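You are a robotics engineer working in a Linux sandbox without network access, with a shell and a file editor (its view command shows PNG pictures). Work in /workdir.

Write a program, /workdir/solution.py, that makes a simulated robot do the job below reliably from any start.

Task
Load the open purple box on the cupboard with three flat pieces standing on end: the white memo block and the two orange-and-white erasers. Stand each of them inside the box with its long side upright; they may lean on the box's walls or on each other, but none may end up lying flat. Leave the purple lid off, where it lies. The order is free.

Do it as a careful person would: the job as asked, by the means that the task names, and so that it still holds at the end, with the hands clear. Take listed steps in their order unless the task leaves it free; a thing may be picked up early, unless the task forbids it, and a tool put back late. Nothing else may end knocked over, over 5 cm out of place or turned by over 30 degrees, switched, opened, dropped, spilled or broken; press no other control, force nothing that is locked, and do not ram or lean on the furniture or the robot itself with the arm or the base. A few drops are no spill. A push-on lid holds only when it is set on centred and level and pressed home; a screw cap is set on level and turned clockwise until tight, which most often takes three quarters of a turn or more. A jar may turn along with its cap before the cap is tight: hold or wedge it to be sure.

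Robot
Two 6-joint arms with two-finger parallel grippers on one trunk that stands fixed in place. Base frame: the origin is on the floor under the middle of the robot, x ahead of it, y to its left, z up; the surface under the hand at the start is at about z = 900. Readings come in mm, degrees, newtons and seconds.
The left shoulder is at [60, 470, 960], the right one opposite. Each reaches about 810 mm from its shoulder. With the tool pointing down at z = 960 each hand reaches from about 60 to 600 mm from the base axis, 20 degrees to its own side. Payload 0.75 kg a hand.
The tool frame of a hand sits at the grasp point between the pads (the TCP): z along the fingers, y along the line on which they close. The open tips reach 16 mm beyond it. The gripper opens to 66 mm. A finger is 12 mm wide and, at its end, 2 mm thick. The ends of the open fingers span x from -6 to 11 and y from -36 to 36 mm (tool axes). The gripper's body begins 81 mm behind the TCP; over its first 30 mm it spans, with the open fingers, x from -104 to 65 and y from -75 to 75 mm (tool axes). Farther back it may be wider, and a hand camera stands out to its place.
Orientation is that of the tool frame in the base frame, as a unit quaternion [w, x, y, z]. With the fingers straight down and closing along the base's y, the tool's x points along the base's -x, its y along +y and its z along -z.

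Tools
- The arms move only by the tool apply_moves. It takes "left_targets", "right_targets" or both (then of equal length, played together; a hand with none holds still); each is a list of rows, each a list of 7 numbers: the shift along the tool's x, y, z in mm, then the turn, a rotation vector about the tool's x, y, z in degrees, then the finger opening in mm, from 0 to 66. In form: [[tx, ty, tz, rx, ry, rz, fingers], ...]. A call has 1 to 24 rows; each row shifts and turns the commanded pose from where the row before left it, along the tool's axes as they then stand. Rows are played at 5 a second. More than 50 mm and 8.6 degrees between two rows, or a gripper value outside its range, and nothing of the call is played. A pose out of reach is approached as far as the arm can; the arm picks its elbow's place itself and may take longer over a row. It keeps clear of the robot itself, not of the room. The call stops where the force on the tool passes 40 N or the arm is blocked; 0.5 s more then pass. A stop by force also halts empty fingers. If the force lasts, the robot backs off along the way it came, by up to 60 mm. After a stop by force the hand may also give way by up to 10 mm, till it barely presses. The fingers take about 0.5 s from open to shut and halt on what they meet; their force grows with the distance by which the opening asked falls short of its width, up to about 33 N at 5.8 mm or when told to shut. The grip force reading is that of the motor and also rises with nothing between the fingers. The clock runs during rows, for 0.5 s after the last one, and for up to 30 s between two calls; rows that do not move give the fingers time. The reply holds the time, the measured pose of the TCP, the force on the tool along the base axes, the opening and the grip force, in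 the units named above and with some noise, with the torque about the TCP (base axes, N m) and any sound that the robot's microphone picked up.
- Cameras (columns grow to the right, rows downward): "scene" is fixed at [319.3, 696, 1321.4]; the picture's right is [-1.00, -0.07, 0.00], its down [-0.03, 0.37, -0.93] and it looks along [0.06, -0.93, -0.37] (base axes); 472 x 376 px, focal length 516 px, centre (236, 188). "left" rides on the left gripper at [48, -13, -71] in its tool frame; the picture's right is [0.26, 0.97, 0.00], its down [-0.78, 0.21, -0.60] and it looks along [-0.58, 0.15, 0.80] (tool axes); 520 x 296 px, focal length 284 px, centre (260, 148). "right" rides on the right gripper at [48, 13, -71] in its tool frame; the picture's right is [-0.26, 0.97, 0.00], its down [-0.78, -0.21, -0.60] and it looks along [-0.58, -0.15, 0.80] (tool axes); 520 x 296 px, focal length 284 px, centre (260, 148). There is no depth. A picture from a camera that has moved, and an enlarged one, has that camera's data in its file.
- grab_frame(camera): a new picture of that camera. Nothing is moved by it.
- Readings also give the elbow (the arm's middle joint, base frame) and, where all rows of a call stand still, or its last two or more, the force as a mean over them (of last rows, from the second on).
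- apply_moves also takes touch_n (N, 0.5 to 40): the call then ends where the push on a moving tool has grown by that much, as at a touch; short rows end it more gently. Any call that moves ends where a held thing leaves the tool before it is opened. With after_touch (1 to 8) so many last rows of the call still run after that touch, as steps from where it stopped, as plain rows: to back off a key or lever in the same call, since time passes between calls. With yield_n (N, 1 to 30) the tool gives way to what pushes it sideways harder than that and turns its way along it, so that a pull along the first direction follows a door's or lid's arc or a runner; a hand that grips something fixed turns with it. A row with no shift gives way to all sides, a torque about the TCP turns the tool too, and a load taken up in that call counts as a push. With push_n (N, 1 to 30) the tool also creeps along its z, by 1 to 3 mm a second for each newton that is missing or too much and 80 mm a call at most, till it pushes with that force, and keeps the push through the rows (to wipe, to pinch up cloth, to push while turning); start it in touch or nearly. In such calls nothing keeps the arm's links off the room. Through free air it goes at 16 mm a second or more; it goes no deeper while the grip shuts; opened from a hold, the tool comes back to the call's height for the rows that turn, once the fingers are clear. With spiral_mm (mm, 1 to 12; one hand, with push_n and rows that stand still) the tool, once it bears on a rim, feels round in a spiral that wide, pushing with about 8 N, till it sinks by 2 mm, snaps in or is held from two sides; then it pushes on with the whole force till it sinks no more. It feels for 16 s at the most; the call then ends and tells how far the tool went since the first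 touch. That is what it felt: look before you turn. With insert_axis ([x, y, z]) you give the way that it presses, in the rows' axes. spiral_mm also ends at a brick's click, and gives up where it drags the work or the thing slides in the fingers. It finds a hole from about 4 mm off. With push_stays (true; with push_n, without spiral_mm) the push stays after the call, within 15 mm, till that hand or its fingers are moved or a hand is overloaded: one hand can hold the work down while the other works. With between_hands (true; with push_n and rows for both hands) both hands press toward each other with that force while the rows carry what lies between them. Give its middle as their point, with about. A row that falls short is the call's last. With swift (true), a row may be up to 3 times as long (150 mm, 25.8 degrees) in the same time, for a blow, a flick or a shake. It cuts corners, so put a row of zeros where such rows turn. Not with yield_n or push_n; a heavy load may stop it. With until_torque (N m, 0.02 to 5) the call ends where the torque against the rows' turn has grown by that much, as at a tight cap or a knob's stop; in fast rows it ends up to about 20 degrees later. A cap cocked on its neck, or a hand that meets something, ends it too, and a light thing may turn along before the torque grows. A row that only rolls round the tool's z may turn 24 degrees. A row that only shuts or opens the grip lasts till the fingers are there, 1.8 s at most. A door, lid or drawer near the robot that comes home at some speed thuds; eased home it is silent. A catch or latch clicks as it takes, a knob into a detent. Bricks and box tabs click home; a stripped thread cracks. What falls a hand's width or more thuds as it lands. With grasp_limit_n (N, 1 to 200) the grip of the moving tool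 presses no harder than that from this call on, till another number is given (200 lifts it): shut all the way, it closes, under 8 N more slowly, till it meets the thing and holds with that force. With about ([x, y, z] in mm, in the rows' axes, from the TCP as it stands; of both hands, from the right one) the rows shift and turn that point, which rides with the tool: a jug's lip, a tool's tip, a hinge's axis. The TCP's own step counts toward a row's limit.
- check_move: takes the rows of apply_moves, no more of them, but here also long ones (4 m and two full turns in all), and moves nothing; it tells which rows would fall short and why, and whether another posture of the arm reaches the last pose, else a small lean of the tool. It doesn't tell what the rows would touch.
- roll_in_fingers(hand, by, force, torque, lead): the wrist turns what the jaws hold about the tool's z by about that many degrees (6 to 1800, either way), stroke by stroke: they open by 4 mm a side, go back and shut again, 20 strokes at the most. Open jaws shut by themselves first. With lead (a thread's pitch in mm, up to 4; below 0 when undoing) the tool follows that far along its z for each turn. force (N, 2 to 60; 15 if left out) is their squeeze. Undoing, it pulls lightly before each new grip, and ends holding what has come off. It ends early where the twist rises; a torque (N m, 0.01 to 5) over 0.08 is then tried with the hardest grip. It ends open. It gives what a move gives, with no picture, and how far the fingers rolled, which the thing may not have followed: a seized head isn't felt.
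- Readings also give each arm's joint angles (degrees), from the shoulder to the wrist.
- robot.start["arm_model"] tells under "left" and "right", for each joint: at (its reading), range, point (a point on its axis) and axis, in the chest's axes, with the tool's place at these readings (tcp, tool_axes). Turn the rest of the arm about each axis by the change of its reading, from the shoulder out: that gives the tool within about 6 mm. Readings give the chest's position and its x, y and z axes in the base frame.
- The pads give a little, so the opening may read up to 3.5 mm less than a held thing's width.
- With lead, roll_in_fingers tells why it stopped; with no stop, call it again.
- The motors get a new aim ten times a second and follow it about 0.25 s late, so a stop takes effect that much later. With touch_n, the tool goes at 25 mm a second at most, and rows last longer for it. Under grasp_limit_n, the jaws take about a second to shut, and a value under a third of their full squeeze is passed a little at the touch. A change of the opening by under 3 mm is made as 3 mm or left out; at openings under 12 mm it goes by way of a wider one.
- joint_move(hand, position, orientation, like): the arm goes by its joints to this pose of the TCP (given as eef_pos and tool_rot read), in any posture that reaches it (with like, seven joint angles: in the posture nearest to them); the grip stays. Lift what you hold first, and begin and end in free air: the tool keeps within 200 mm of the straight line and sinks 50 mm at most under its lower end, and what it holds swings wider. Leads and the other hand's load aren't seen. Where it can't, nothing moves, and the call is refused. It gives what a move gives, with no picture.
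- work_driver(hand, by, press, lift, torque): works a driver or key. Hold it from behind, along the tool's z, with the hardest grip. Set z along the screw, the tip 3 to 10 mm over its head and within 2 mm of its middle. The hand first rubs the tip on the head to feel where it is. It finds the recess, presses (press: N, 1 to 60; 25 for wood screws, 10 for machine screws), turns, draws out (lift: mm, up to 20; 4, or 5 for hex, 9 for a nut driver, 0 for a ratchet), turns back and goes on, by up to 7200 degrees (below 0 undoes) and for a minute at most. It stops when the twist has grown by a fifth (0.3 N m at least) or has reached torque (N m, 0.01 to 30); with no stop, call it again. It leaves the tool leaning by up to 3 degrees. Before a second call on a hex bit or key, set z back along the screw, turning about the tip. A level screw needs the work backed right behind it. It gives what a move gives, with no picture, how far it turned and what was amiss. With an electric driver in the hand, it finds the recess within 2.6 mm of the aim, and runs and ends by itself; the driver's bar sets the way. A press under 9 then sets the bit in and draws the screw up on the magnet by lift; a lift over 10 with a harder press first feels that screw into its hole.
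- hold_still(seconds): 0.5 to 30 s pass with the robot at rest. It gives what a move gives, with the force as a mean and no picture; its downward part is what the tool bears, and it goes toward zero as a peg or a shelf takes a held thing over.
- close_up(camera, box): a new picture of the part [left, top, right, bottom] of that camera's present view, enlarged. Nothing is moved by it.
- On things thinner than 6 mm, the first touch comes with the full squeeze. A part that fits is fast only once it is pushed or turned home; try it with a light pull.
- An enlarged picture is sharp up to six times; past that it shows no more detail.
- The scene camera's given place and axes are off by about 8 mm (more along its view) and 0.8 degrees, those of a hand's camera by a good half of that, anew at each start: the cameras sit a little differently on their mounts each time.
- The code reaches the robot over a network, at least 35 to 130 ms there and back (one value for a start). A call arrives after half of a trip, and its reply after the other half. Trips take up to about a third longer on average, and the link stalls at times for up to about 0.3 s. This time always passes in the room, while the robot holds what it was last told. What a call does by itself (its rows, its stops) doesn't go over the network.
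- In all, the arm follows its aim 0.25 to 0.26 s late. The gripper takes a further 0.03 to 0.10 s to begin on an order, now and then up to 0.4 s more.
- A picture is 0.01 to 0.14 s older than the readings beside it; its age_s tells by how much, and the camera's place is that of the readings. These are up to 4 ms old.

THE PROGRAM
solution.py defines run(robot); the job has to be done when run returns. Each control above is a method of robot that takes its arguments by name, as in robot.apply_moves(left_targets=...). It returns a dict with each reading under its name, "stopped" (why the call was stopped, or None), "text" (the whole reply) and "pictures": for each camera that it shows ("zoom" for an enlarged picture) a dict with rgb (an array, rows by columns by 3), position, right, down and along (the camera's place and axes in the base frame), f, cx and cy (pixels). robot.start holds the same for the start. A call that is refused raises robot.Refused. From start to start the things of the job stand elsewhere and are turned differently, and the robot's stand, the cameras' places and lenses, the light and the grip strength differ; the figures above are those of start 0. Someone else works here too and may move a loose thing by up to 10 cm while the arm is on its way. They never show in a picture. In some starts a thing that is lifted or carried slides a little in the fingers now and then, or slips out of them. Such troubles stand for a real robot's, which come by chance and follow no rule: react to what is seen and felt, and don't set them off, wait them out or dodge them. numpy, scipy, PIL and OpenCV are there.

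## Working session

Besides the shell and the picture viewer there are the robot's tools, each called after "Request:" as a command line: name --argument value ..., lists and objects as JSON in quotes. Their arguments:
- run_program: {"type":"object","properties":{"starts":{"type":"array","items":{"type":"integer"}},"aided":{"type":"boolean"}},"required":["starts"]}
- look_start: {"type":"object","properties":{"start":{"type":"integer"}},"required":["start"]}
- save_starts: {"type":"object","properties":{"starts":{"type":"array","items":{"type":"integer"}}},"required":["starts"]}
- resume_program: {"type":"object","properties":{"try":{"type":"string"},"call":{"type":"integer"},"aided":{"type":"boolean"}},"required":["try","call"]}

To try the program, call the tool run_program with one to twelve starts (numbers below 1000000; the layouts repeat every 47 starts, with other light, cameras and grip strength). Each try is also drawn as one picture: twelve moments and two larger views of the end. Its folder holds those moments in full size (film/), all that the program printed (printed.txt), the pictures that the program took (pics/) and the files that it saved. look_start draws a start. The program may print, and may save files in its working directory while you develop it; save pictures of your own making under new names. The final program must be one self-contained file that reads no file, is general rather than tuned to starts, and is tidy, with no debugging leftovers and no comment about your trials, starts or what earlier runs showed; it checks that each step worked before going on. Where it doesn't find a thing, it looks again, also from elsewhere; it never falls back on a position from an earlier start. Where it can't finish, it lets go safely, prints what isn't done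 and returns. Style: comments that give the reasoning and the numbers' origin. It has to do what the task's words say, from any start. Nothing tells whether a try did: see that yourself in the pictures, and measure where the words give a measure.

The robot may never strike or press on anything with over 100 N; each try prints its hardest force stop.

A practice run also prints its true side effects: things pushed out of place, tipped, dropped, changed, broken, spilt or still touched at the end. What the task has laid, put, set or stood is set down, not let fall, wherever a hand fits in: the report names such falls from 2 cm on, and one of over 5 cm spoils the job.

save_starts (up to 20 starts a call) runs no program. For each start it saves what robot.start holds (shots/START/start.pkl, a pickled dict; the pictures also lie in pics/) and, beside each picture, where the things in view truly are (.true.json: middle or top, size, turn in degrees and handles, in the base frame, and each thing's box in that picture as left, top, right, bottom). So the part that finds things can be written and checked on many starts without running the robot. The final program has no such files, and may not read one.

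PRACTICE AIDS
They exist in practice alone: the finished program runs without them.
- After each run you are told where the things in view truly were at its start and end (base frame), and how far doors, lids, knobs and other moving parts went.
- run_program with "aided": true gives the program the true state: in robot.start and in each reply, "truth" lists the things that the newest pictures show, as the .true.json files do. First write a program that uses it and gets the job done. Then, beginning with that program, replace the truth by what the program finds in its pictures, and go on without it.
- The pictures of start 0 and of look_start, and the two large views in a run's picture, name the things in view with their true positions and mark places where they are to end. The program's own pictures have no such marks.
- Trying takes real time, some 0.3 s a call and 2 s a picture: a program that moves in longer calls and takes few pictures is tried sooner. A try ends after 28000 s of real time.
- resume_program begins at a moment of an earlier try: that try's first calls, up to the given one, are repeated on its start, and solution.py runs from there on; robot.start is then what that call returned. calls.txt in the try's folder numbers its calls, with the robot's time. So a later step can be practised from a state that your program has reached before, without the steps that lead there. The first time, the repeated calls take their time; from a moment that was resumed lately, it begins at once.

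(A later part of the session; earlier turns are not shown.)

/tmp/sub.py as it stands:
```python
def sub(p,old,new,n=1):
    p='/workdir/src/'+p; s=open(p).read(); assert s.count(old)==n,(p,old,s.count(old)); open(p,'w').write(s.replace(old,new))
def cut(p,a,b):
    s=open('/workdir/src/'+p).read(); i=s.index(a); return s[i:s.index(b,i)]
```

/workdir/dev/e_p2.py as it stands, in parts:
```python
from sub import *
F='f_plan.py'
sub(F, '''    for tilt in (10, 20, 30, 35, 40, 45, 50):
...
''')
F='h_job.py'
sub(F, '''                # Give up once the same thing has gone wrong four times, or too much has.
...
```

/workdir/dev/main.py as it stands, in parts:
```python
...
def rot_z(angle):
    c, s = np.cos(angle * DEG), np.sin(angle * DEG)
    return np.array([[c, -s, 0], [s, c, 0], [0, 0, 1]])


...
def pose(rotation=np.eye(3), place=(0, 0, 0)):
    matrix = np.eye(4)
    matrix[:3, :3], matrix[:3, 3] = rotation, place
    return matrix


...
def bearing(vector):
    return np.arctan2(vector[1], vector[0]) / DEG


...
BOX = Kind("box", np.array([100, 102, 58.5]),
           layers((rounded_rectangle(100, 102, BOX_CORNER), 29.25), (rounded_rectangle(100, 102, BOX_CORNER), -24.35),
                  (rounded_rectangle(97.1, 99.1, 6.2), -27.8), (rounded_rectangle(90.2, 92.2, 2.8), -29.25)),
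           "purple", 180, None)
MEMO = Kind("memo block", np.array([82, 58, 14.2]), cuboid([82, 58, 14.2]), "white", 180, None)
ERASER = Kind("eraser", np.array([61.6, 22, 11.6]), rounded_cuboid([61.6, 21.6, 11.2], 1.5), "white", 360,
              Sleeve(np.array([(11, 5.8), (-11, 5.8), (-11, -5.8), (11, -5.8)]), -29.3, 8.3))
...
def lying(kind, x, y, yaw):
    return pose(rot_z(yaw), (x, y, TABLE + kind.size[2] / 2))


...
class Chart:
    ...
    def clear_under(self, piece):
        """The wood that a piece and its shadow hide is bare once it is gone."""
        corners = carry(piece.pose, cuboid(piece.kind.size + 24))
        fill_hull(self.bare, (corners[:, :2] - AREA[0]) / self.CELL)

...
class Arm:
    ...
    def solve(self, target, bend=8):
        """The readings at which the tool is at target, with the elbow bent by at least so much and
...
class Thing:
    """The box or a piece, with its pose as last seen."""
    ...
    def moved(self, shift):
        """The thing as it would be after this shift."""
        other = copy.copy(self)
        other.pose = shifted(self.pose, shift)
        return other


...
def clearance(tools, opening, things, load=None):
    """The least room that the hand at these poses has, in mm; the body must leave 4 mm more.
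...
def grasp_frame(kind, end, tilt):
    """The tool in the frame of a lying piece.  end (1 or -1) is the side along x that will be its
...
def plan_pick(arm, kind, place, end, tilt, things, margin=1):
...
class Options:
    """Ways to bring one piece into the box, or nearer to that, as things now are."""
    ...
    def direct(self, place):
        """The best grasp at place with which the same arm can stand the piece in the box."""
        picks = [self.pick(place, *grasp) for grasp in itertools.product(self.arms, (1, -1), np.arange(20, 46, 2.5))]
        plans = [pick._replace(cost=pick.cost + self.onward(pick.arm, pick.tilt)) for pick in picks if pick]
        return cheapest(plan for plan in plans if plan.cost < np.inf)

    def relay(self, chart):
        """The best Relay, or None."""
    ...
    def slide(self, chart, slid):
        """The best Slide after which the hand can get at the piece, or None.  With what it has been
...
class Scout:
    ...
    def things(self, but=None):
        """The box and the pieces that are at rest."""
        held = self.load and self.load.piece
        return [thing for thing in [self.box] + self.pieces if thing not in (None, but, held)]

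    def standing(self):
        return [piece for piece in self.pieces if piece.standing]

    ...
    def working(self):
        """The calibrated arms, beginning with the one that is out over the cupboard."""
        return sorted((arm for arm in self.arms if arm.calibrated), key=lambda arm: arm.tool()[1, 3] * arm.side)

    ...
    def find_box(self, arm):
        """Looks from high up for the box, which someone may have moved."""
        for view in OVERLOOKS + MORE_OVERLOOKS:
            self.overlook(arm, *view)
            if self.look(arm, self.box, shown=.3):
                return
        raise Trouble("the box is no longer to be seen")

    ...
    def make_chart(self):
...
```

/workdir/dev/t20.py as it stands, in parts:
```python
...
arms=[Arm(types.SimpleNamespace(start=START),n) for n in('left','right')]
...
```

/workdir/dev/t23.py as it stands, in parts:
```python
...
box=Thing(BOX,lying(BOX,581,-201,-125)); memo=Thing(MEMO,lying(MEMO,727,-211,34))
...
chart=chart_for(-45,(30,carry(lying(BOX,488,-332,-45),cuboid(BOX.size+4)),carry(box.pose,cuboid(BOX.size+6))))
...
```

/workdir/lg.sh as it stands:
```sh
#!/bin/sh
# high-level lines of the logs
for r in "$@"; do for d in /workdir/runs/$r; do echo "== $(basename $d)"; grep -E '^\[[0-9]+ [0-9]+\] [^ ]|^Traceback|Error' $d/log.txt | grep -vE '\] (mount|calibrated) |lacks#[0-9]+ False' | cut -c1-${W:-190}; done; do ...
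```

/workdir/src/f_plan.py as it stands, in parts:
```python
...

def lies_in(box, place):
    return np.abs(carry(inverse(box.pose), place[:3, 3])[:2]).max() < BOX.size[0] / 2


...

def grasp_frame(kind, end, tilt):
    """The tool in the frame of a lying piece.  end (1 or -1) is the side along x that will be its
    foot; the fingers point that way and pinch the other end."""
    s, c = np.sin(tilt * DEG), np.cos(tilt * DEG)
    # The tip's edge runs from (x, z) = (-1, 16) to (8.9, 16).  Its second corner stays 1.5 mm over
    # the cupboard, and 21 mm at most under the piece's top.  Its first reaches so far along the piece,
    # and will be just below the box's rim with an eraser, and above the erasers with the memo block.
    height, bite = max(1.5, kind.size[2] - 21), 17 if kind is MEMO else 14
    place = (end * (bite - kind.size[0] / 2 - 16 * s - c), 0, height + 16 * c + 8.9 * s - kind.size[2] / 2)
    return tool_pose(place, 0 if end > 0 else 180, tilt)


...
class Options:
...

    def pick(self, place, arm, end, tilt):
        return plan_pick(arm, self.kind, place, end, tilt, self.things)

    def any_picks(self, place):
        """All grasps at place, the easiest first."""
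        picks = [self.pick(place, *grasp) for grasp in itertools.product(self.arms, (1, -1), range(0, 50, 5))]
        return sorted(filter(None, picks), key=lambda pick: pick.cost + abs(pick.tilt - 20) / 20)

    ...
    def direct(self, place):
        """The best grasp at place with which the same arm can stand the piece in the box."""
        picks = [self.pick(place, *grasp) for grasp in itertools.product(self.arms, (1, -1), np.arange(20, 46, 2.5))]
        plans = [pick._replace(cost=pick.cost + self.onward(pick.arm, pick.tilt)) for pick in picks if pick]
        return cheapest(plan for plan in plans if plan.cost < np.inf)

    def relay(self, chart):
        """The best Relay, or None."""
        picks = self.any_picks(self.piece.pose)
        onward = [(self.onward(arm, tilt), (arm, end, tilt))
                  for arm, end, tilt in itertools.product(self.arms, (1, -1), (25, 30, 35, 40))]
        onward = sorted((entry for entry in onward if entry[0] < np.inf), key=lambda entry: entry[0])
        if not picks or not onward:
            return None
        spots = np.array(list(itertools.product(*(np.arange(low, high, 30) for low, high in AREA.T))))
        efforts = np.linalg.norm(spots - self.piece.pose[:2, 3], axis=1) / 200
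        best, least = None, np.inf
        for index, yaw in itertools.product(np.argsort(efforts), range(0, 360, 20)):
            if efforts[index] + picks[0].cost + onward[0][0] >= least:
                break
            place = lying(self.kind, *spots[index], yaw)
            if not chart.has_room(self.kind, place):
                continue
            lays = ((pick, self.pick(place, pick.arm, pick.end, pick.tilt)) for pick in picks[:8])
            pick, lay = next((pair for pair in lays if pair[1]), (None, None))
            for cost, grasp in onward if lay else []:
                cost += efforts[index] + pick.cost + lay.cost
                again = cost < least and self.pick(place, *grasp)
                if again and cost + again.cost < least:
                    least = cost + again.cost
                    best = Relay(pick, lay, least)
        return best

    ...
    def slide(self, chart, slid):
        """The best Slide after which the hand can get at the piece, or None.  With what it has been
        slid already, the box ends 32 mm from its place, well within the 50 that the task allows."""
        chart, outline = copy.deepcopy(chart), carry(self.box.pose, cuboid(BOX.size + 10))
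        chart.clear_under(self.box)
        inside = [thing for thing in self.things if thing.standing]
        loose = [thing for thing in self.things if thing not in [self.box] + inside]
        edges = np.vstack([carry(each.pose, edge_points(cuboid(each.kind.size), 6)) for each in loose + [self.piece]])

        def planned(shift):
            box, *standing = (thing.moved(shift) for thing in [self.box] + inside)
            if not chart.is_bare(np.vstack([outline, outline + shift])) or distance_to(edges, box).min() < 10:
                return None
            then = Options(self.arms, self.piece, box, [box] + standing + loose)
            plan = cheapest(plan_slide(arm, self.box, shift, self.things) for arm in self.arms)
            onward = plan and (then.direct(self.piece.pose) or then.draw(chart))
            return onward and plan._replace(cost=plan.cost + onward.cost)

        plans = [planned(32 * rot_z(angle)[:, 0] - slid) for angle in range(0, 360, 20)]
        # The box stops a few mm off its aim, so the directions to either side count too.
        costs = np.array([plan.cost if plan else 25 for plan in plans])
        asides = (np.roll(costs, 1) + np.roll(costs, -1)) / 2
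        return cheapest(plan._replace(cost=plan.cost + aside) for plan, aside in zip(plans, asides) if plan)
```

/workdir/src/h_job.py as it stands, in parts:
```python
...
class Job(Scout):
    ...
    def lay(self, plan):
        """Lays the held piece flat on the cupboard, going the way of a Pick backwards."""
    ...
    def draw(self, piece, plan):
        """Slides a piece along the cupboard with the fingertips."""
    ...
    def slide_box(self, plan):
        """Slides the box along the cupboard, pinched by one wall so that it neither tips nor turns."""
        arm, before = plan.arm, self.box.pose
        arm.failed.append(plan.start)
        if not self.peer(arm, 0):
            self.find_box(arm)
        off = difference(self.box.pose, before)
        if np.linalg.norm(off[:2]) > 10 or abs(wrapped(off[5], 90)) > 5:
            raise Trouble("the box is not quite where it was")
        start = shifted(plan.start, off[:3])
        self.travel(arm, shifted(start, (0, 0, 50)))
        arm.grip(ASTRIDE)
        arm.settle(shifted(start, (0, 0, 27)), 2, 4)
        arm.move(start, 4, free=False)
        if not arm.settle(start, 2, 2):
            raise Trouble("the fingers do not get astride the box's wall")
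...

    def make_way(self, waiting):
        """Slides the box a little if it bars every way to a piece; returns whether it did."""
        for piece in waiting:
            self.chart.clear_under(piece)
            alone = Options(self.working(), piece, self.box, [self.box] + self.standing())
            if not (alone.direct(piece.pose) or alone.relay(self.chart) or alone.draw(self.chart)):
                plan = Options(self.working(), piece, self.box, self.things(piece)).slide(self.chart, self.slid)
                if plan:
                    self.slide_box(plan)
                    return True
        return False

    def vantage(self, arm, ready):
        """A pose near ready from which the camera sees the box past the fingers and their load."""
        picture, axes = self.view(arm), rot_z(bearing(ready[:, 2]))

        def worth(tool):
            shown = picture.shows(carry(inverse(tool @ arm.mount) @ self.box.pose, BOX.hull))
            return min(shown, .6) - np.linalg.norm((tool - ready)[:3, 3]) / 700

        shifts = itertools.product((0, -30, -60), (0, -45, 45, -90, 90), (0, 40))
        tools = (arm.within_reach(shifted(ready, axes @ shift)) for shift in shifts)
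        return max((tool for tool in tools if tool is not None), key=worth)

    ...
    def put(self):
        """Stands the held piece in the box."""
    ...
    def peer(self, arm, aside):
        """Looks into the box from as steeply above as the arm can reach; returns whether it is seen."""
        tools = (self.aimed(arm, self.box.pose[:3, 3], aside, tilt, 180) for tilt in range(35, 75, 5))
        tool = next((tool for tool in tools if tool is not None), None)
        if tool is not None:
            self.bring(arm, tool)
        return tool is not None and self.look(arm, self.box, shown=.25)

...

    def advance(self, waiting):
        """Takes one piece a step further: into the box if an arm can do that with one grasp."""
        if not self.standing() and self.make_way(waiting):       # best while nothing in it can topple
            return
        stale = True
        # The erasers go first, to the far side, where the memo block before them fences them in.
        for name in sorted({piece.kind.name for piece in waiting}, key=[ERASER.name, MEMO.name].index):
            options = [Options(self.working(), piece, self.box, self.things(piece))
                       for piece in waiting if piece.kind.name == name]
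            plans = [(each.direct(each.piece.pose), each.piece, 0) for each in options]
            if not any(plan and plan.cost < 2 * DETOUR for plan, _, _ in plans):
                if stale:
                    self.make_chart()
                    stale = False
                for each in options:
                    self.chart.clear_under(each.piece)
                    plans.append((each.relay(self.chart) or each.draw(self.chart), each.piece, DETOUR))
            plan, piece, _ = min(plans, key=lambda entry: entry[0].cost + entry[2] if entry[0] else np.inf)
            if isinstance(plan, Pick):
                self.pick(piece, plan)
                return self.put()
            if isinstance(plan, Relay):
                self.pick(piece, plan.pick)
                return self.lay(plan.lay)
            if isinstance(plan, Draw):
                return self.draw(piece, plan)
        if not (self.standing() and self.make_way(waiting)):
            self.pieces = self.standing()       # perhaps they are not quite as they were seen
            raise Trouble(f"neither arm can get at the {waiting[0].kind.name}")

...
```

```bash
cd /workdir/dev; cat > t29.py <<'EOF'
from t23 import *
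memo=Thing(MEMO,lying(MEMO,733,-210,35)); box=Thing(BOX,lying(BOX,587.6,-201.5,55))
for r in(32,36,40):
  for ang in range(80,260,20):
    b=box.moved(r*rot_z(ang)[:,0]); row=[]
    for tilt in(30,32.5,35,37.5):
        p=plan_pick(arms[1],MEMO,memo.pose,1,tilt,[b])
        g=memo.pose@grasp_frame(MEMO,1,tilt); q=arms[1].solve(g,3)
        row.append('%4.1f:%s room %5.1f el %s'%(tilt,'%4.1f'%p.cost if p else '  --',clearance([g],66,[b]),'--' if q is None else '%.0f'%q[2]))
    print(r,ang,' | '.join(row))
EOF
python3 t29.py
```

```text
32 80 30.0:  -- room  -4.8 el -- | 32.5:  -- room  -5.5 el 28 | 35.0:  -- room  -4.9 el 36 | 37.5:  -- room  -4.4 el 43
32 100 30.0:  -- room   2.6 el -- | 32.5:  -- room   1.7 el 28 | 35.0:  -- room   0.6 el 36 | 37.5:  -- room  -3.0 el 43
32 120 30.0:  -- room   7.7 el -- | 32.5: 3.6 room   4.8 el 28 | 35.0:  -- room   2.3 el 36 | 37.5:  -- room   0.9 el 43
32 140 30.0:  -- room   7.5 el -- | 32.5: 3.8 room   4.1 el 28 | 35.0:  -- room   0.8 el 36 | 37.5:  -- room  -1.6 el 43
32 160 30.0:  -- room   7.5 el -- | 32.5: 3.7 room   4.2 el 28 | 35.0:  -- room   1.2 el 36 | 37.5:  -- room  -0.7 el 43
32 180 30.0:  -- room   6.1 el -- | 32.5: 3.6 room   4.9 el 28 | 35.0:  -- room   1.4 el 36 | 37.5:  -- room  -1.8 el 43
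32 200 30.0:  -- room  -1.2 el -- | 32.5:  -- room  -2.5 el 28 | 35.0:  -- room  -3.3 el 36 | 37.5:  -- room  -4.0 el 43
32 220 30.0:  -- room  -2.9 el -- | 32.5:  -- room  -4.5 el 28 | 35.0:  -- room  -2.9 el 36 | 37.5:  -- room  -4.5 el 43
32 240 30.0:  -- room  -4.6 el -- | 32.5:  -- room  -5.3 el 28 | 35.0:  -- room  -5.5 el 36 | 37.5:  -- room  -5.2 el 43
36 80 30.0:  -- room  -3.1 el -- | 32.5:  -- room  -5.3 el 28 | 35.0:  -- room  -4.6 el 36 | 37.5:  -- room  -5.0 el 43
36 100 30.0:  -- room   5.4 el -- | 32.5: 3.7 room   4.6 el 28 | 35.0:  -- room   1.1 el 36 | 37.5:  -- room  -2.4 el 43
36 120 30.0:  -- room   7.5 el -- | 32.5: 3.8 room   4.1 el 28 | 35.0:  -- room   0.7 el 36 | 37.5:  -- room  -2.3 el 43
36 140 30.0:  -- room   7.5 el -- | 32.5: 3.8 room   4.1 el 28 | 35.0:  -- room   0.6 el 36 | 37.5:  -- room  -3.0 el 43
36 160 30.0:  -- room   7.5 el -- | 32.5: 3.8 room   4.1 el 28 | 35.0:  -- room   0.6 el 36 | 37.5:  -- room  -3.0 el 43
36 180 30.0:  -- room   7.6 el -- | 32.5: 3.7 room   4.6 el 28 | 35.0:  -- room   1.9 el 36 | 37.5:  -- room   0.7 el 43
36 200 30.0:  -- room   2.0 el -- | 32.5:  -- room   0.4 el 28 | 35.0:  -- room  -0.8 el 36 | 37.5:  -- room  -2.8 el 43
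36 220 30.0:  -- room  -0.3 el -- | 32.5:  -- room  -2.6 el 28 | 35.0:  -- room  -4.6 el 36 | 37.5:  -- room  -4.5 el 43
36 240 30.0:  -- room  -5.0 el -- | 32.5:  -- room  -5.4 el 28 | 35.0:  -- room  -5.2 el 36 | 37.5:  -- room  -5.4 el 43
40 80 30.0:  -- room  -2.7 el -- | 32.5:  -- room  -4.0 el 28 | 35.0:  -- room  -4.7 el 36 | 37.5:  -- room  -5.4 el 43
40 100 30.0:  -- room   7.9 el -- | 32.5: 3.5 room   5.1 el 28 | 35.0:  -- room   2.7 el 36 | 37.5:  -- room   0.2 el 43
40 120 30.0:  -- room   7.6 el -- | 32.5: 3.8 room   4.1 el 28 | 35.0:  -- room   0.6 el 36 | 37.5:  -- room  -3.0 el 43
40 140 30.0:  -- room   8.7 el -- | 32.5: 3.5 room   5.3 el 28 | 35.0:  -- room   1.9 el 36 | 37.5:  -- room  -1.0 el 43
40 160 30.0:  -- room   8.2 el -- | 32.5: 3.6 room   4.7 el 28 | 35.0:  -- room   1.2 el 36 | 37.5:  -- room  -2.1 el 43
40 180 30.0:  -- room   7.5 el -- | 32.5: 3.8 room   4.1 el 28 | 35.0:  -- room   0.6 el 36 | 37.5:  -- room  -2.4 el 43
40 200 30.0:  -- room   5.6 el -- | 32.5: 3.9 room   3.8 el 28 | 35.0:  -- room   0.6 el 36 | 37.5:  -- room  -3.0 el 43
40 220 30.0:  -- room   3.6 el -- | 32.5:  -- room   1.3 el 28 | 35.0:  -- room  -0.7 el 36 | 37.5:  -- room  -3.0 el 43
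40 240 30.0:  -- room  -5.3 el -- | 32.5:  -- room  -5.2 el 28 | 35.0:  -- room  -4.8 el 36 | 37.5:  -- room  -4.5 el 43
```

```bash
cd /workdir/dev; cat > /tmp/ed.py <<'EOF'
import sys; sys.path.insert(0,'/workdir/dev')
from sub import *
sub('f_plan.py','''def lies_in(box, place):''','''def filled(box):
    """As an obstacle, the box once the erasers stand in it, 7 mm higher than its rim."""
    return box.moved((0, 0, 10))


def lies_in(box, place):''')
sub('f_plan.py','''def grasp_frame(kind, end, tilt):''','''TILTS = np.arange(0, 46, 2.5)       # in fine steps, since at full reach few of them may do


def grasp_frame(kind, end, tilt):''')
sub('f_plan.py','''    def pick(self, place, arm, end, tilt):
        return plan_pick(arm, self.kind, place, end, tilt, self.things)
''','''    def pick(self, place, arm, end, tilt, *obstacles):
        return plan_pick(arm, self.kind, place, end, tilt, [*self.things, *obstacles])
''')
sub('f_plan.py','''itertools.product(self.arms, (1, -1), range(0, 50, 5))]''','''itertools.product(self.arms, (1, -1), TILTS)]''')
sub('f_plan.py','''itertools.product(self.arms, (1, -1), np.arange(20, 46, 2.5))]''','''itertools.product(self.arms, (1, -1), TILTS[TILTS >= 20])]''')
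sub('f_plan.py','''for pick in picks[:8])''','''for pick in picks[:16])''')
sub('f_plan.py','''again = cost < least and self.pick(place, *grasp)''','''again = cost < least and self.pick(place, *grasp, filled(self.box))''')
sub('f_plan.py','''the box ends 32 mm from its place''','''the box ends 36 mm from its place''')
sub('f_plan.py','''planned(32 * rot_z''','''planned(36 * rot_z''')
old=cut('h_job.py','    def make_way(self, waiting):','    def vantage(')
print(old)
EOF
python3 /tmp/ed.py; cat sub.py; grep -n "make_way\|def vantage" ../src/h_job.py
```

```text
    def make_way(self, waiting):
        """Slides the box a little if it bars every way to a piece; returns whether it did."""
        for piece in waiting:
            self.chart.clear_under(piece)
            alone = Options(self.working(), piece, self.box, [self.box] + self.standing())
            if not (alone.direct(piece.pose) or alone.relay(self.chart) or alone.draw(self.chart)):
                plan = Options(self.working(), piece, self.box, self.things(piece)).slide(self.chart, self.slid)
                if plan:
                    self.slide_box(plan)
                    return True
        return False


def sub(p,old,new,n=1):
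    p='/workdir/src/'+p; s=open(p).read(); assert s.count(old)==n,(p,old,s.count(old)); open(p,'w').write(s.replace(old,new))
def cut(p,a,b):
    s=open('/workdir/src/'+p).read(); i=s.index(a); return s[i:s.index(b,i)]
241:    def make_way(self, waiting):
253:    def vantage(self, arm, ready):
430:        if not self.standing() and self.make_way(waiting):       # best while nothing in it can topple
454:        if not (self.standing() and self.make_way(waiting)):
```

```bash
cd /workdir/dev; cat > /tmp/ed.py <<'EOF'
import sys; sys.path.insert(0,'/workdir/dev')
from sub import *
sub('h_job.py',cut('h_job.py','    def make_way(self, waiting):','    def vantage('),'')
sub('h_job.py','''        if not self.peer(arm, 0):
            self.find_box(arm)
        self.make_chart()
''','''        if not self.peer(arm, 0):
            self.find_box(arm)
''')
sub('h_job.py','''    def advance(self, waiting):''','''    def carry_out(self, piece, plan):
        if isinstance(plan, Pick):
            self.pick(piece, plan)
            self.put()
        elif isinstance(plan, Relay):
            self.pick(piece, plan.pick)
            self.lay(plan.lay)
        elif isinstance(plan, Draw):
            self.draw(piece, plan)
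        else:
            self.slide_box(plan)

    def make_way(self, waiting):
        """Sees to a piece to which the filled box would bar every way; returns whether it did.
        The piece is fetched from there if that can still be done, and else the box is slid a little."""
        for piece in waiting:
            self.chart.clear_under(piece)
            later = Options(self.working(), piece, self.box, [self.box, filled(self.box)] + self.standing())
            if later.direct(piece.pose) or later.relay(self.chart) or later.draw(self.chart):
                continue
            self.make_chart()
            self.chart.clear_under(piece)
            now = Options(self.working(), piece, self.box, self.things(piece))
            plan = now.relay(self.chart) or now.draw(self.chart) or now.slide(self.chart, self.slid)
            if plan:
                self.carry_out(piece, plan)
                return True
        return False

    def advance(self, waiting):''')
sub('h_job.py','''            if isinstance(plan, Pick):
                self.pick(piece, plan)
                return self.put()
            if isinstance(plan, Relay):
                self.pick(piece, plan.pick)
                return self.lay(plan.lay)
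            if isinstance(plan, Draw):
                return self.draw(piece, plan)
''','''            if plan:
                return self.carry_out(piece, plan)
''')
EOF
python3 /tmp/ed.py; cd ..; ./build.sh; awk 'length>120' src/*.py; cd dev; cat > t30.py <<'EOF'
from t23 import *
import time
memo=Thing(MEMO,lying(MEMO,733,-210,35)); box=Thing(BOX,lying(BOX,587.6,-201.5,55))
e=[Thing(ERASER,lying(ERASER,555,-57,94)),Thing(ERASER,lying(ERASER,406,-71,50))]
t0=time.time(); o=Options(arms,memo,box,[box]+e); chart.clear_under(memo); p=o.slide(chart,np.zeros(3))
print(p and (p.shift.round(),p.cost),time.time()-t0)
b=box.moved(p.shift); t0=time.time()
l=Options(arms,memo,b,[b,filled(b)]); print(l.direct(memo.pose),l.relay(chart),l.draw(chart),time.time()-t0)
r=Options(arms,memo,b,[b]+e).relay(chart); print(r and (r.pick.tilt,r.pick.cost,r.lay.grasp[:3,3],bearing(r.lay.grasp[:,2]),r.cost),time.time()-t0)
EOF
python3 t30.py
```

```text
(array([-34.,  12.,   0.]), np.float64(2.7850825536783645)) 12.408992767333984
None None None 1.6035850048065186
(np.float64(32.5), np.float64(3.7743274499782196), array([ 644.38333197, -301.4949367 ,  919.77622965]), np.float64(40.0), np.float64(2.0452042916257995)) 3.3203084468841553
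```

Request:
run_program --starts '[46,375,422]' --aided true

```text
start 46: the program ran to its end; ended at 626 s after 503 calls; force stops 0; side effects: none; picture: runs/050_start46/film.png
truly, at the start (base frame, mm): memo block middle [727.0, -211.0, 907.0], turned -56.0 degrees; slot box top [581.0, -201.0, 904.0], turned -125.0 degrees; eraser middle [549.0, -57.0, 906.0], turned 94.0 degrees; eraser middle [400.0, -71.0, 906.0], turned 50.0 degrees; slotted lid middle [488.0, -332.0, 904.0], turned -45.0 degrees; slot box middle [581.0, -201.0, 929.0], turned -125.0 degrees
truly, at the end (base frame, mm): memo block middle [578.0, -210.0, 945.0], turned 54.0 degrees; slot box top [549.0, -188.0, 904.0], turned -125.0 degrees; eraser middle [539.0, -162.0, 935.0], turned -162.0 degrees; eraser middle [556.0, -148.0, 935.0], turned -162.0 degrees; slotted lid middle [488.0, -332.0, 904.0], turned -45.0 degrees; slot box middle [549.0, -188.0, 929.0], turned -125.0 degrees
truly, parts that move: right cupboard door slides from 0 (shut) to 335 (open) mm: 0 at the start, 0 to 0 on the way, 0 at the end
Trouble: the right arm stopped in row 4 (right hand): the held thing left the tool; the commanded pose is now the measured one.
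All three pieces were stood in the box.
done t 626.4 calls 503

start 375: the program ran to its end; ended at 719 s after 560 calls; force stops 0; side effects: none; picture: runs/050_start375/film.png
truly, at the start (base frame, mm): memo block middle [727.0, -211.0, 907.0], turned -56.0 degrees; slot box top [581.0, -201.0, 904.0], turned -125.0 degrees; eraser middle [549.0, -57.0, 906.0], turned 94.0 degrees; eraser middle [400.0, -71.0, 906.0], turned 50.0 degrees; slotted lid middle [488.0, -332.0, 904.0], turned -45.0 degrees; slot box middle [581.0, -201.0, 929.0], turned -125.0 degrees
truly, at the end (base frame, mm): memo block middle [556.0, -172.0, 945.0], turned 150.0 degrees; slot box top [547.0, -189.0, 904.0], turned -125.0 degrees; eraser middle [561.0, -154.0, 935.0], turned -144.0 degrees; eraser middle [572.0, -215.0, 935.0], turned -144.0 degrees; slotted lid middle [488.0, -332.0, 904.0], turned -45.0 degrees; slot box middle [547.0, -189.0, 929.0], turned -125.0 degrees
truly, parts that move: right cupboard door slides from 0 (shut) to 335 (open) mm: 0 at the start, 0 to 0 on the way, 0 at the end
All three pieces were stood in the box. The last look did not show one eraser.
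done t 719.1 calls 560

start 422: the program ran to its end; ended at 770 s after 567 calls; force stops 0; side effects: none; picture: runs/050_start422/film.png
truly, at the start (base frame, mm): memo block middle [727.0, -211.0, 907.0], turned -56.0 degrees; eraser middle [549.0, -57.0, 906.0], turned 94.0 degrees; eraser middle [400.0, -71.0, 906.0], turned 50.0 degrees; slotted lid middle [488.0, -332.0, 904.0], turned -45.0 degrees; slot box middle [581.0, -201.0, 929.0], turned -125.0 degrees
truly, at the end (base frame, mm): memo block middle [560.0, -203.0, 945.0], turned 55.0 degrees; eraser middle [563.0, -154.0, 935.0], turned -180.0 degrees; eraser middle [589.0, -194.0, 935.0], turned 0.0 degrees; slotted lid middle [488.0, -332.0, 904.0], turned -45.0 degrees; slot box middle [549.0, -189.0, 929.0], turned -125.0 degrees
truly, parts that move: right cupboard door slides from 0 (shut) to 335 (open) mm: 0 at the start, 0 to 0 on the way, 0 at the end
Trouble: the right arm stopped in row 1 (right hand): the held thing left the tool; the commanded pose is now the measured one.
All three pieces were stood in the box.
done t 769.9 calls 567
```

```bash
cd /workdir; W=170 ./lg.sh '050_*' | grep -v "standing#\|fallen#\|hold#\|lowered\|let go"
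```

```text
== 050_start375
[161 175] SLIDE [ 588.7 -202.   928.7] yaw 55.1 tilt 0.2 -> [-33.8  12.3] head 55 tilt 20 cost 2.5
[182 226] slid [ 552.9 -189.8  929.1] yaw 54.7 tilt 0.4 [-33.4  10.3   0. ]
[214 260] PICK memo block right 1 32.5 cost 3.6
[233 281] hoist [[697.0, -234.0, 960.0], [657.0, -254.0, 960.0], [657.0, -254.0, 1040.0]] 0.6s
[238 287] LAY [ 653.3 -279.   919.8]
[238 287] hoist [[651.0, -283.0, 960.0], [631.0, -283.0, 960.0], [631.0, -283.0, 1040.0]] 0.4s
[257 311] PICK eraser right 1 32.5 cost 0.1
[278 362] hoist [[385.0, -95.0, 958.0], [445.0, -175.0, 958.0], [445.0, -175.0, 1038.0]] 0.0s
[296 382] LOOK FAILED #104 box
[312 400] PUT done m[665,-250,907] t0; e[549,-57,906] t0; e[572,-216,935] t90;
[344 431] DRAW [554.7 -57.2 905.8] yaw 94.2 tilt 0.0 -> [516.8 -24.5] open 7
[359 477] LOOK FAILED #122 eraser
[359 477] drawn [517.1 -24.5 905.8] yaw 94.2 tilt 0.0
[366 486] PICK eraser right 1 32.5 cost 1.3
[381 513] hoist [[486.0, -24.0, 956.0], [446.0, -84.0, 956.0], [446.0, -84.0, 1036.0]] 0.8s
[416 560] PUT done m[665,-250,907] t0; e[561,-154,935] t90; e[572,-215,935] t90;
[416 560] PICK memo block right 1 32.5 cost -0.9
[431 580] hoist [[653.0, -283.0, 960.0], [633.0, -263.0, 960.0], [633.0, -263.0, 1040.0]] 0.3s
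[465 620] PUT done m[556,-172,945] t90; e[561,-154,935] t90; e[572,-215,935] t90;
[556 712] inspected, unseen ['eraser']
== 050_start422
[163 169] SLIDE [ 587.2 -202.7  928.2] yaw 54.8 tilt 0.2 -> [-33.8  12.3] head 55 tilt 20 cost 2.2
[186 224] slid [ 553.2 -187.9  928.7] yaw 54.9 tilt 0.5 [-32.9  10.9   0. ]
[218 256] PICK memo block right 1 32.5 cost 3.5
[237 278] hoist [[696.0, -234.0, 960.0], [656.0, -254.0, 960.0], [656.0, -254.0, 1040.0]] 0.5s
[242 283] LAY [ 653.3 -279.   919.8]
[242 283] hoist [[645.0, -284.0, 1040.0]] 0.4s
[259 305] PICK eraser right 1 35.0 cost 0.4
[276 350] hoist [[385.0, -96.0, 957.0], [425.0, -136.0, 957.0], [425.0, -136.0, 1037.0]] 0.0s
[279 354] STOP time_s: 353.8
[279 354] TROUBLE in send the right arm stopped in row 1 (right hand): the held thing left the tool; the commanded pose is now the measured one
[279 354] RECOVER m[667,-248,907] t0; e[549,-57,906] t0; e[432,-128,906] t0;
[318 413] PICK eraser right -1 10.0 cost 0.1
[337 451] hoist [[421.0, -127.0, 1037.0]] 0.0s
[340 453] LAY [ 419.7 -112.2  918.8]
[340 453] hoist [[419.0, -111.0, 956.0], [419.0, -131.0, 956.0], [419.0, -131.0, 1036.0]] 0.0s
[359 478] PICK eraser right -1 35.0 cost 0.4
[374 521] hoist [[414.0, -102.0, 957.0], [414.0, -122.0, 957.0], [414.0, -122.0, 1037.0]] 0.0s
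[407 559] PUT done m[667,-248,907] t0; e[549,-57,906] t0; e[588,-194,935] t90;
[439 590] DRAW [553.9 -57.2 905.8] yaw 94.1 tilt 0.0 -> [516.1 -24.4] open 7
[455 637] drawn [484.9   4.  905.5] yaw 93.7 tilt 0.7
[455 637] PICK eraser right 1 30.0 cost 0.9
[472 666] hoist [[476.0, -35.0, 1037.0]] 0.1s
[487 683] LOOK FAILED #177 box
[504 703] PUT done m[667,-248,907] t0; e[562,-154,935] t90; e[588,-194,935] t90;
[504 703] PICK memo block right 1 35.0 cost 0.1
[519 722] hoist [[653.0, -281.0, 960.0], [633.0, -281.0, 960.0], [633.0, -281.0, 1040.0]] 0.5s
[553 758] PUT done m[560,-203,945] t90; e[563,-154,935] t90; e[589,-194,935] t90;
[563 763] inspected, unseen []
== 050_start46
[161 167] SLIDE [ 587.8 -201.3  928.5] yaw 55.1 tilt 0.2 -> [-33.8  12.3] head 55 tilt 20 cost 2.2
[182 217] slid [ 553.7 -186.   928.8] yaw 54.9 tilt 0.3 [-32.6  13.1   0. ]
[214 250] PICK memo block right 1 32.5 cost 3.6
[231 270] hoist [[697.0, -232.0, 960.0], [657.0, -252.0, 960.0], [657.0, -252.0, 1040.0]] 0.5s
[236 275] LAY [ 653.3 -279.   919.8]
[236 275] hoist [[651.0, -283.0, 960.0], [631.0, -263.0, 960.0], [631.0, -263.0, 1040.0]] 0.3s
[255 299] PICK eraser right 1 32.5 cost 0.2
[274 346] hoist [[385.0, -94.0, 957.0], [445.0, -174.0, 957.0], [445.0, -174.0, 1037.0]] 0.0s
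[291 364] LOOK FAILED #106 box
[307 382] PUT done m[666,-250,907] t0; e[549,-57,906] t0; e[555,-148,935] t90;
[339 414] DRAW [555.  -56.5 905.8] yaw 94.3 tilt 0.0 -> [517.1 -23.9] open 7
[356 458] LOOK FAILED #124 eraser
[356 458] drawn [516.7 -23.6 905.8] yaw 94.3 tilt 0.0
[363 466] PICK eraser right 1 27.5 cost 3.0
[378 487] hoist [[492.0, -25.0, 956.0], [492.0, -85.0, 956.0], [492.0, -85.0, 1036.0]] 0.3s
[395 506] LOOK FAILED #145 box
[412 526] PUT done m[666,-250,907] t0; e[538,-161,935] t90; e[555,-148,935] t90;
[412 526] PICK memo block right 1 32.5 cost -2.4
[427 544] STOP time_s: 544.1
[427 544] TROUBLE in send the right arm stopped in row 4 (right hand): the held thing left the tool; the commanded pose is now the measured one
[427 544] RECOVER m[664,-252,907] t0; e[538,-161,935] t90; e[555,-148,935] t90;
[434 554] PICK memo block right 1 32.5 cost -2.4
[453 576] hoist [[652.0, -283.0, 960.0], [632.0, -263.0, 960.0], [632.0, -263.0, 1040.0]] 0.3s
[489 614] PUT done m[578,-210,945] t90; e[539,-162,935] t90; e[556,-148,935] t90;
[499 620] inspected, unseen []
```

View /workdir/runs/050_start422/film.png

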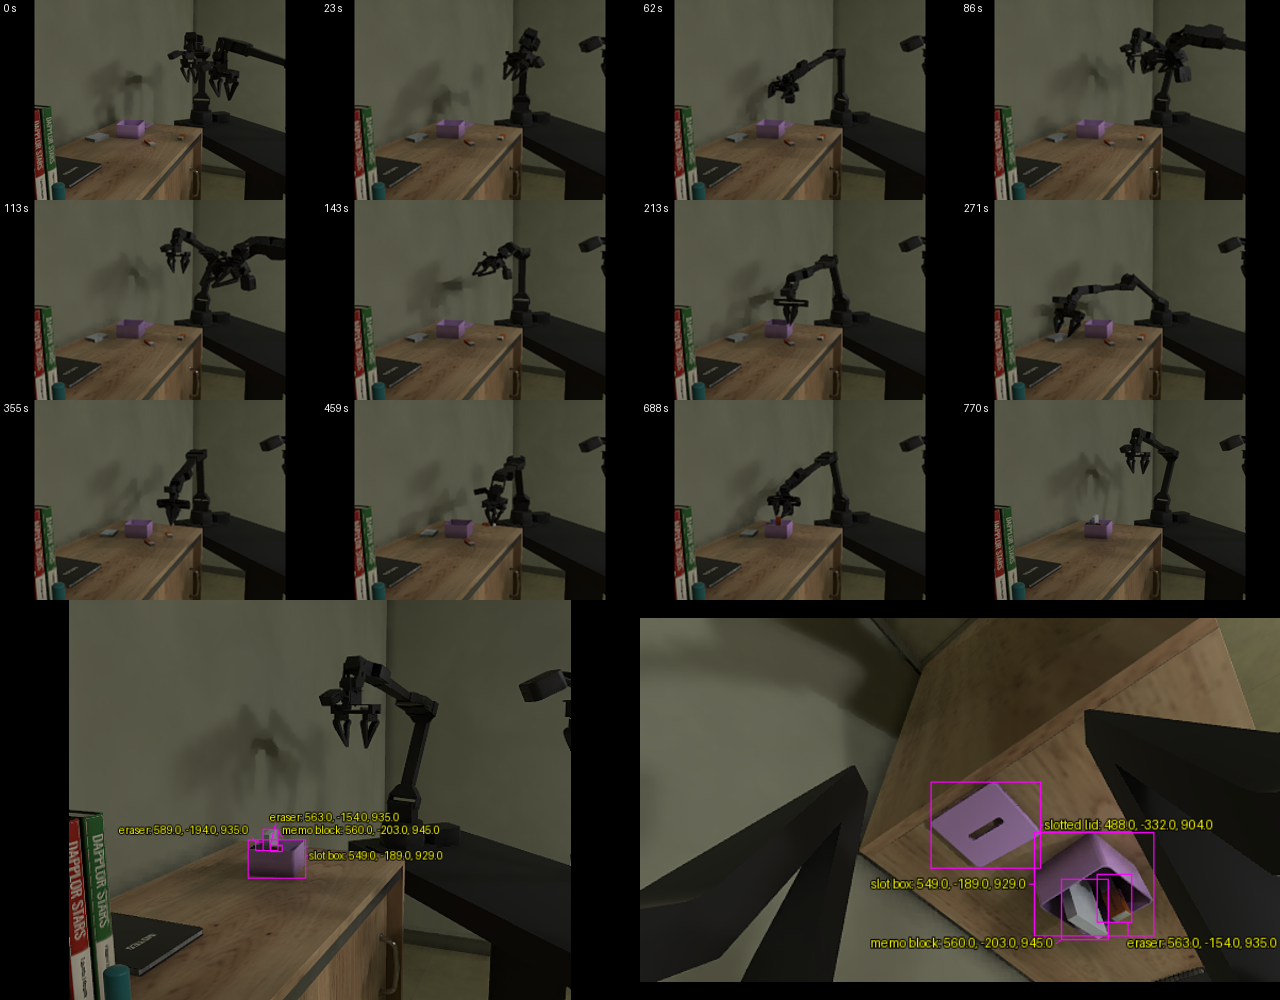

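Request:
run_program --starts '[29,44,347,354,333,361,349,353,332,335]' --aided true

```text
start 29: the program ran to its end; ended at 452 s after 380 calls; force stops 0; side effects: none; picture: runs/051_start29/film.png
truly, at the start (base frame, mm): memo block middle [634.0, 289.0, 907.0], turned 158.0 degrees; eraser middle [317.0, 209.0, 906.0], turned -71.0 degrees; eraser middle [402.0, 12.0, 906.0], turned -59.0 degrees; glue stick middle [380.0, 650.0, 948.0], turned 0.0 degrees; book middle [543.0, 650.0, 1017.0], turned -90.0 degrees; book middle [543.0, 613.0, 1017.0], turned -90.0 degrees; book middle [543.0, 576.0, 1017.0], turned -90.0 degrees
truly, at the end (base frame, mm): memo block middle [608.0, 89.0, 945.0], turned -110.0 degrees; slot box top [593.0, 92.0, 904.0], turned 149.0 degrees; eraser middle [633.0, 89.0, 935.0], turned 155.0 degrees; eraser middle [616.0, 59.0, 935.0], turned 155.0 degrees; glue stick middle [380.0, 650.0, 948.0], turned 0.0 degrees; book middle [543.0, 576.0, 1017.0], turned -90.0 degrees; book middle [543.0, 613.0, 1017.0], turned -90.0 degrees; notebook middle [580.0, 430.0, 906.0], turned 90.0 degrees; book middle [543.0, 650.0, 1017.0], turned -90.0 degrees
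All three pieces were stood in the box.
done t 451.9 calls 380

start 44: the program ran to its end; ended at 567 s after 532 calls; force stops 0; side effects: none; picture: runs/051_start44/film.png
truly, at the start (base frame, mm): memo block middle [555.0, 89.0, 907.0], turned 50.0 degrees; eraser middle [457.0, -9.0, 906.0], turned 55.0 degrees; eraser middle [314.0, -173.0, 906.0], turned 167.0 degrees; glue stick middle [380.0, 500.0, 948.0], turned 0.0 degrees; book middle [543.0, 500.0, 1017.0], turned -90.0 degrees; book middle [543.0, 463.0, 1017.0], turned -90.0 degrees; book middle [543.0, 427.0, 1017.0], turned -90.0 degrees; slotted lid middle [580.0, -290.0, 904.0], turned 0.0 degrees; slot box middle [673.0, -83.0, 929.0], turned 152.0 degrees
truly, at the end (base frame, mm): memo block middle [667.0, -102.0, 945.0], turned 151.0 degrees; eraser middle [703.0, -82.0, 935.0], turned 130.0 degrees; eraser middle [690.0, -93.0, 935.0], turned 130.0 degrees; glue stick middle [380.0, 500.0, 948.0], turned 0.0 degrees; book middle [543.0, 427.0, 1017.0], turned -90.0 degrees; book middle [543.0, 463.0, 1017.0], turned -90.0 degrees; book middle [543.0, 500.0, 1017.0], turned -90.0 degrees; notebook middle [580.0, 280.0, 906.0], turned 90.0 degrees; slotted lid middle [580.0, -290.0, 904.0], turned 0.0 degrees
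truly, parts that move: right cupboard door slides from 0 (shut) to 335 (open) mm: 0 at the start, 0 to 0 on the way, 0 at the end
Trouble: the left arm stopped in row 9 (left hand): the held thing left the tool; the commanded pose is now the measured one.
All three pieces were stood in the box. The last look did not show one eraser.
done t 566.9 calls 532

start 347: the program ran to its end; ended at 648 s after 596 calls; force stops 1, the hardest at 40 N; side effects: none; picture: runs/051_start347/film.png
truly, at the start (base frame, mm): memo block middle [402.0, 85.0, 907.0], turned -93.0 degrees; eraser middle [513.0, 149.0, 906.0], turned -23.0 degrees; eraser middle [385.0, -143.0, 906.0], turned -149.0 degrees; slotted lid middle [580.0, -240.0, 904.0], turned 0.0 degrees; slot box middle [681.0, -62.0, 929.0], turned 61.0 degrees; notebook middle [580.0, 330.0, 906.0], turned 90.0 degrees
truly, at the end (base frame, mm): memo block middle [667.0, -82.0, 945.0], turned 146.0 degrees; slot box top [681.0, -62.0, 904.0], turned 61.0 degrees; eraser middle [690.0, -77.0, 935.0], turned -67.0 degrees; eraser middle [707.0, -65.0, 935.0], turned -67.0 degrees; book middle [543.0, 476.0, 1017.0], turned -90.0 degrees; book middle [543.0, 513.0, 1017.0], turned -90.0 degrees; book middle [543.0, 550.0, 1017.0], turned -90.0 degrees; notebook middle [580.0, 330.0, 906.0], turned 90.0 degrees; slotted lid middle [580.0, -240.0, 904.0], turned 0.0 degrees
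Trouble: the eraser is no longer where it was.
All three pieces were stood in the box. The last look did not show one eraser.
done t 647.5 calls 596

start 354: the program ran to its end; ended at 477 s after 405 calls; force stops 0; side effects: none; picture: runs/051_start354/film.png
truly, at the start (base frame, mm): memo block middle [426.0, -49.0, 907.0], turned 11.0 degrees; slot box top [669.0, -86.0, 904.0], turned 159.0 degrees; eraser middle [345.0, 39.0, 906.0], turned 148.0 degrees; eraser middle [533.0, -158.0, 906.0], turned -152.0 degrees; slotted lid middle [580.0, -290.0, 904.0], turned 0.0 degrees; slot box middle [669.0, -86.0, 929.0], turned 159.0 degrees; notebook middle [580.0, 280.0, 906.0], turned 90.0 degrees
truly, at the end (base frame, mm): memo block middle [668.0, -92.0, 945.0], turned 154.0 degrees; eraser middle [695.0, -86.0, 935.0], turned -150.0 degrees; eraser middle [676.0, -54.0, 935.0], turned 30.0 degrees; book middle [543.0, 426.0, 1017.0], turned -90.0 degrees; book middle [543.0, 463.0, 1017.0], turned -90.0 degrees; book middle [543.0, 500.0, 1017.0], turned -90.0 degrees; slotted lid middle [580.0, -290.0, 904.0], turned 0.0 degrees
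All three pieces were stood in the box.
done t 476.6 calls 405

start 333: the program ran to its end; ended at 363 s after 335 calls; force stops 0; side effects: none; picture: runs/051_start333/film.png
truly, at the start (base frame, mm): memo block middle [701.0, 161.0, 907.0], turned 58.0 degrees; eraser middle [433.0, 63.0, 906.0], turned 173.0 degrees; eraser middle [445.0, -32.0, 906.0], turned 88.0 degrees; notebook middle [630.0, 330.0, 906.0], turned 90.0 degrees; slot box middle [639.0, 8.0, 929.0], turned 46.0 degrees; glue stick middle [430.0, 550.0, 948.0], turned 0.0 degrees; book middle [593.0, 476.0, 1017.0], turned -90.0 degrees; slotted lid middle [630.0, -240.0, 904.0], turned 0.0 degrees; book middle [593.0, 513.0, 1017.0], turned -90.0 degrees
truly, at the end (base frame, mm): memo block middle [631.0, 17.0, 945.0], turned -134.0 degrees; slot box top [639.0, 8.0, 904.0], turned 46.0 degrees; eraser middle [658.0, 15.0, 935.0], turned 128.0 degrees; eraser middle [632.0, -12.0, 935.0], turned 127.0 degrees; glue stick middle [430.0, 550.0, 948.0], turned 0.0 degrees; book middle [593.0, 476.0, 1017.0], turned -90.0 degrees; book middle [593.0, 513.0, 1017.0], turned -90.0 degrees; book middle [593.0, 550.0, 1017.0], turned -90.0 degrees; notebook middle [630.0, 330.0, 906.0], turned 90.0 degrees
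All three pieces were stood in the box.
done t 363.2 calls 335

start 361: the program ran to its end; ended at 2414 s after 1851 calls; force stops 0; side effects: eraser on the floor; picture: runs/051_start361/film.png
truly, at the start (base frame, mm): memo block middle [712.0, 212.0, 907.0], turned -128.0 degrees; eraser middle [469.0, 341.0, 906.0], turned 40.0 degrees; eraser middle [402.0, -38.0, 906.0], turned -131.0 degrees; slot box middle [471.0, 173.0, 929.0], turned -10.0 degrees
truly, at the end (base frame, mm): memo block middle [469.0, 138.0, 945.0], turned -5.0 degrees; eraser middle [512.0, 182.0, 935.0], turned -59.0 degrees; slot box middle [471.0, 173.0, 929.0], turned -10.0 degrees
Trouble: there is no way into the box with the eraser as it is held.
Trouble: the eraser does not sit in the fingers as it was taken.
Trouble: the left arm stopped in row 1 (left hand): the held thing left the tool; the commanded pose is now the measured one.
Trouble: the left arm stopped in row 1 (left hand): the held thing left the tool; the commanded pose is now the measured one.
Trouble: the left arm stopped in row 1 (left hand): the held thing left the tool; the commanded pose is now the measured one.
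Trouble: the left arm stopped in row 1 (left hand): the held thing left the tool; the commanded pose is now the measured one.
Trouble: a piece is nowhere to be seen.
Trouble: a piece is nowhere to be seen.
Trouble: a piece is nowhere to be seen.
Trouble: a piece is nowhere to be seen.
Trouble: a piece is nowhere to be seen.
Trouble: a piece is nowhere to be seen.
Not done: not standing in the box: eraser.
done t 2414.2 calls 1851

start 349: the program ran to its end; ended at 586 s after 468 calls; force stops 0; side effects: none; picture: runs/051_start349/film.png
truly, at the start (base frame, mm): memo block middle [592.0, 258.0, 907.0], turned 93.0 degrees; eraser middle [379.0, 265.0, 906.0], turned -7.0 degrees; eraser middle [526.0, 55.0, 906.0], turned 134.0 degrees; notebook middle [580.0, 480.0, 906.0], turned 90.0 degrees; book middle [543.0, 626.0, 1017.0], turned -90.0 degrees; book middle [543.0, 663.0, 1017.0], turned -90.0 degrees; slot box middle [396.0, 120.0, 929.0], turned 12.0 degrees; book middle [543.0, 700.0, 1017.0], turned -90.0 degrees
truly, at the end (base frame, mm): memo block middle [400.0, 100.0, 945.0], turned -168.0 degrees; slot box top [396.0, 120.0, 904.0], turned 12.0 degrees; eraser middle [394.0, 82.0, 935.0], turned 126.0 degrees; eraser middle [426.0, 144.0, 935.0], turned -54.0 degrees; slot box middle [396.0, 120.0, 929.0], turned 12.0 degrees; notebook middle [580.0, 480.0, 906.0], turned 90.0 degrees
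Trouble: the eraser is no longer where it was.
All three pieces were stood in the box.
done t 585.9 calls 468

start 353: the program ran to its end; ended at 789 s after 581 calls; force stops 0; side effects: none; picture: runs/051_start353/film.png
truly, at the start (base frame, mm): memo block middle [679.0, 124.0, 907.0], turned -174.0 degrees; slot box top [612.0, -25.0, 904.0], turned -10.0 degrees; eraser middle [526.0, 123.0, 906.0], turned -76.0 degrees; eraser middle [451.0, -133.0, 906.0], turned -74.0 degrees; slotted lid middle [580.0, -190.0, 904.0], turned 0.0 degrees; slot box middle [612.0, -25.0, 929.0], turned -10.0 degrees; notebook middle [580.0, 380.0, 906.0], turned 90.0 degrees
truly, at the end (base frame, mm): memo block middle [617.0, -11.0, 945.0], turned -20.0 degrees; slot box top [612.0, -25.0, 904.0], turned -10.0 degrees; eraser middle [609.0, -46.0, 935.0], turned -95.0 degrees; eraser middle [609.0, 8.0, 935.0], turned 85.0 degrees; glue stick middle [380.0, 600.0, 948.0], turned 0.0 degrees; book middle [543.0, 526.0, 1017.0], turned -90.0 degrees; book middle [543.0, 563.0, 1017.0], turned -90.0 degrees; book middle [543.0, 600.0, 1017.0], turned -90.0 degrees; notebook middle [580.0, 380.0, 906.0], turned 90.0 degrees; slotted lid middle [580.0, -190.0, 904.0], turned 0.0 degrees
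Trouble: the right arm stopped in row 1 (right hand): the held thing left the tool; the commanded pose is now the measured one.
Trouble: the right arm stopped in row 7 (right hand): the held thing left the tool; the commanded pose is now the measured one.
Trouble: the memo block does not slide.
All three pieces were stood in the box.
done t 789.3 calls 581

start 332: the program ran to its end; ended at 441 s after 389 calls; force stops 0; side effects: none; picture: runs/051_start332/film.png
truly, at the start (base frame, mm): memo block middle [572.0, 106.0, 907.0], turned -72.0 degrees; eraser middle [481.0, 172.0, 906.0], turned 134.0 degrees; eraser middle [347.0, -57.0, 906.0], turned 134.0 degrees; slot box middle [576.0, -11.0, 929.0], turned 169.0 degrees; slotted lid middle [580.0, -190.0, 904.0], turned 0.0 degrees; notebook middle [580.0, 380.0, 906.0], turned 90.0 degrees; book middle [543.0, 526.0, 1017.0], turned -90.0 degrees
truly, at the end (base frame, mm): memo block middle [573.0, -11.0, 945.0], turned 79.0 degrees; eraser middle [588.0, -39.0, 935.0], turned -17.0 degrees; eraser middle [605.0, 6.0, 935.0], turned 163.0 degrees
truly, parts that move: right cupboard door slides from 0 (shut) to 335 (open) mm: 0 at the start, 0 to 0 on the way, 0 at the end
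All three pieces were stood in the box.
done t 440.7 calls 389

start 335: the program ran to its end; ended at 557 s after 463 calls; force stops 0; side effects: none; picture: runs/051_start335/film.png
truly, at the start (base frame, mm): memo block middle [613.0, 254.0, 907.0], turned 153.0 degrees; eraser middle [461.0, 275.0, 906.0], turned -37.0 degrees; eraser middle [338.0, -12.0, 906.0], turned 99.0 degrees; slot box middle [499.0, 42.0, 929.0], turned 9.0 degrees; slotted lid middle [580.0, -140.0, 904.0], turned 0.0 degrees; notebook middle [580.0, 430.0, 906.0], turned 90.0 degrees; book middle [543.0, 576.0, 1017.0], turned -90.0 degrees; book middle [543.0, 613.0, 1017.0], turned -90.0 degrees; glue stick middle [380.0, 650.0, 948.0], turned 0.0 degrees
truly, at the end (base frame, mm): memo block middle [520.0, 44.0, 945.0], turned -82.0 degrees; slot box top [499.0, 42.0, 904.0], turned 9.0 degrees; eraser middle [532.0, 63.0, 935.0], turned 170.0 degrees; eraser middle [489.0, 4.0, 935.0], turned -10.0 degrees; book middle [543.0, 576.0, 1017.0], turned -90.0 degrees; notebook middle [580.0, 430.0, 906.0], turned 90.0 degrees
truly, parts that move: right cupboard door slides from 0 (shut) to 335 (open) mm: 0 at the start, 0 to 0 on the way, 0 at the end
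Trouble: the eraser is no longer where it was.
All three pieces were stood in the box. The last look did not show one eraser.
done t 556.9 calls 463
```

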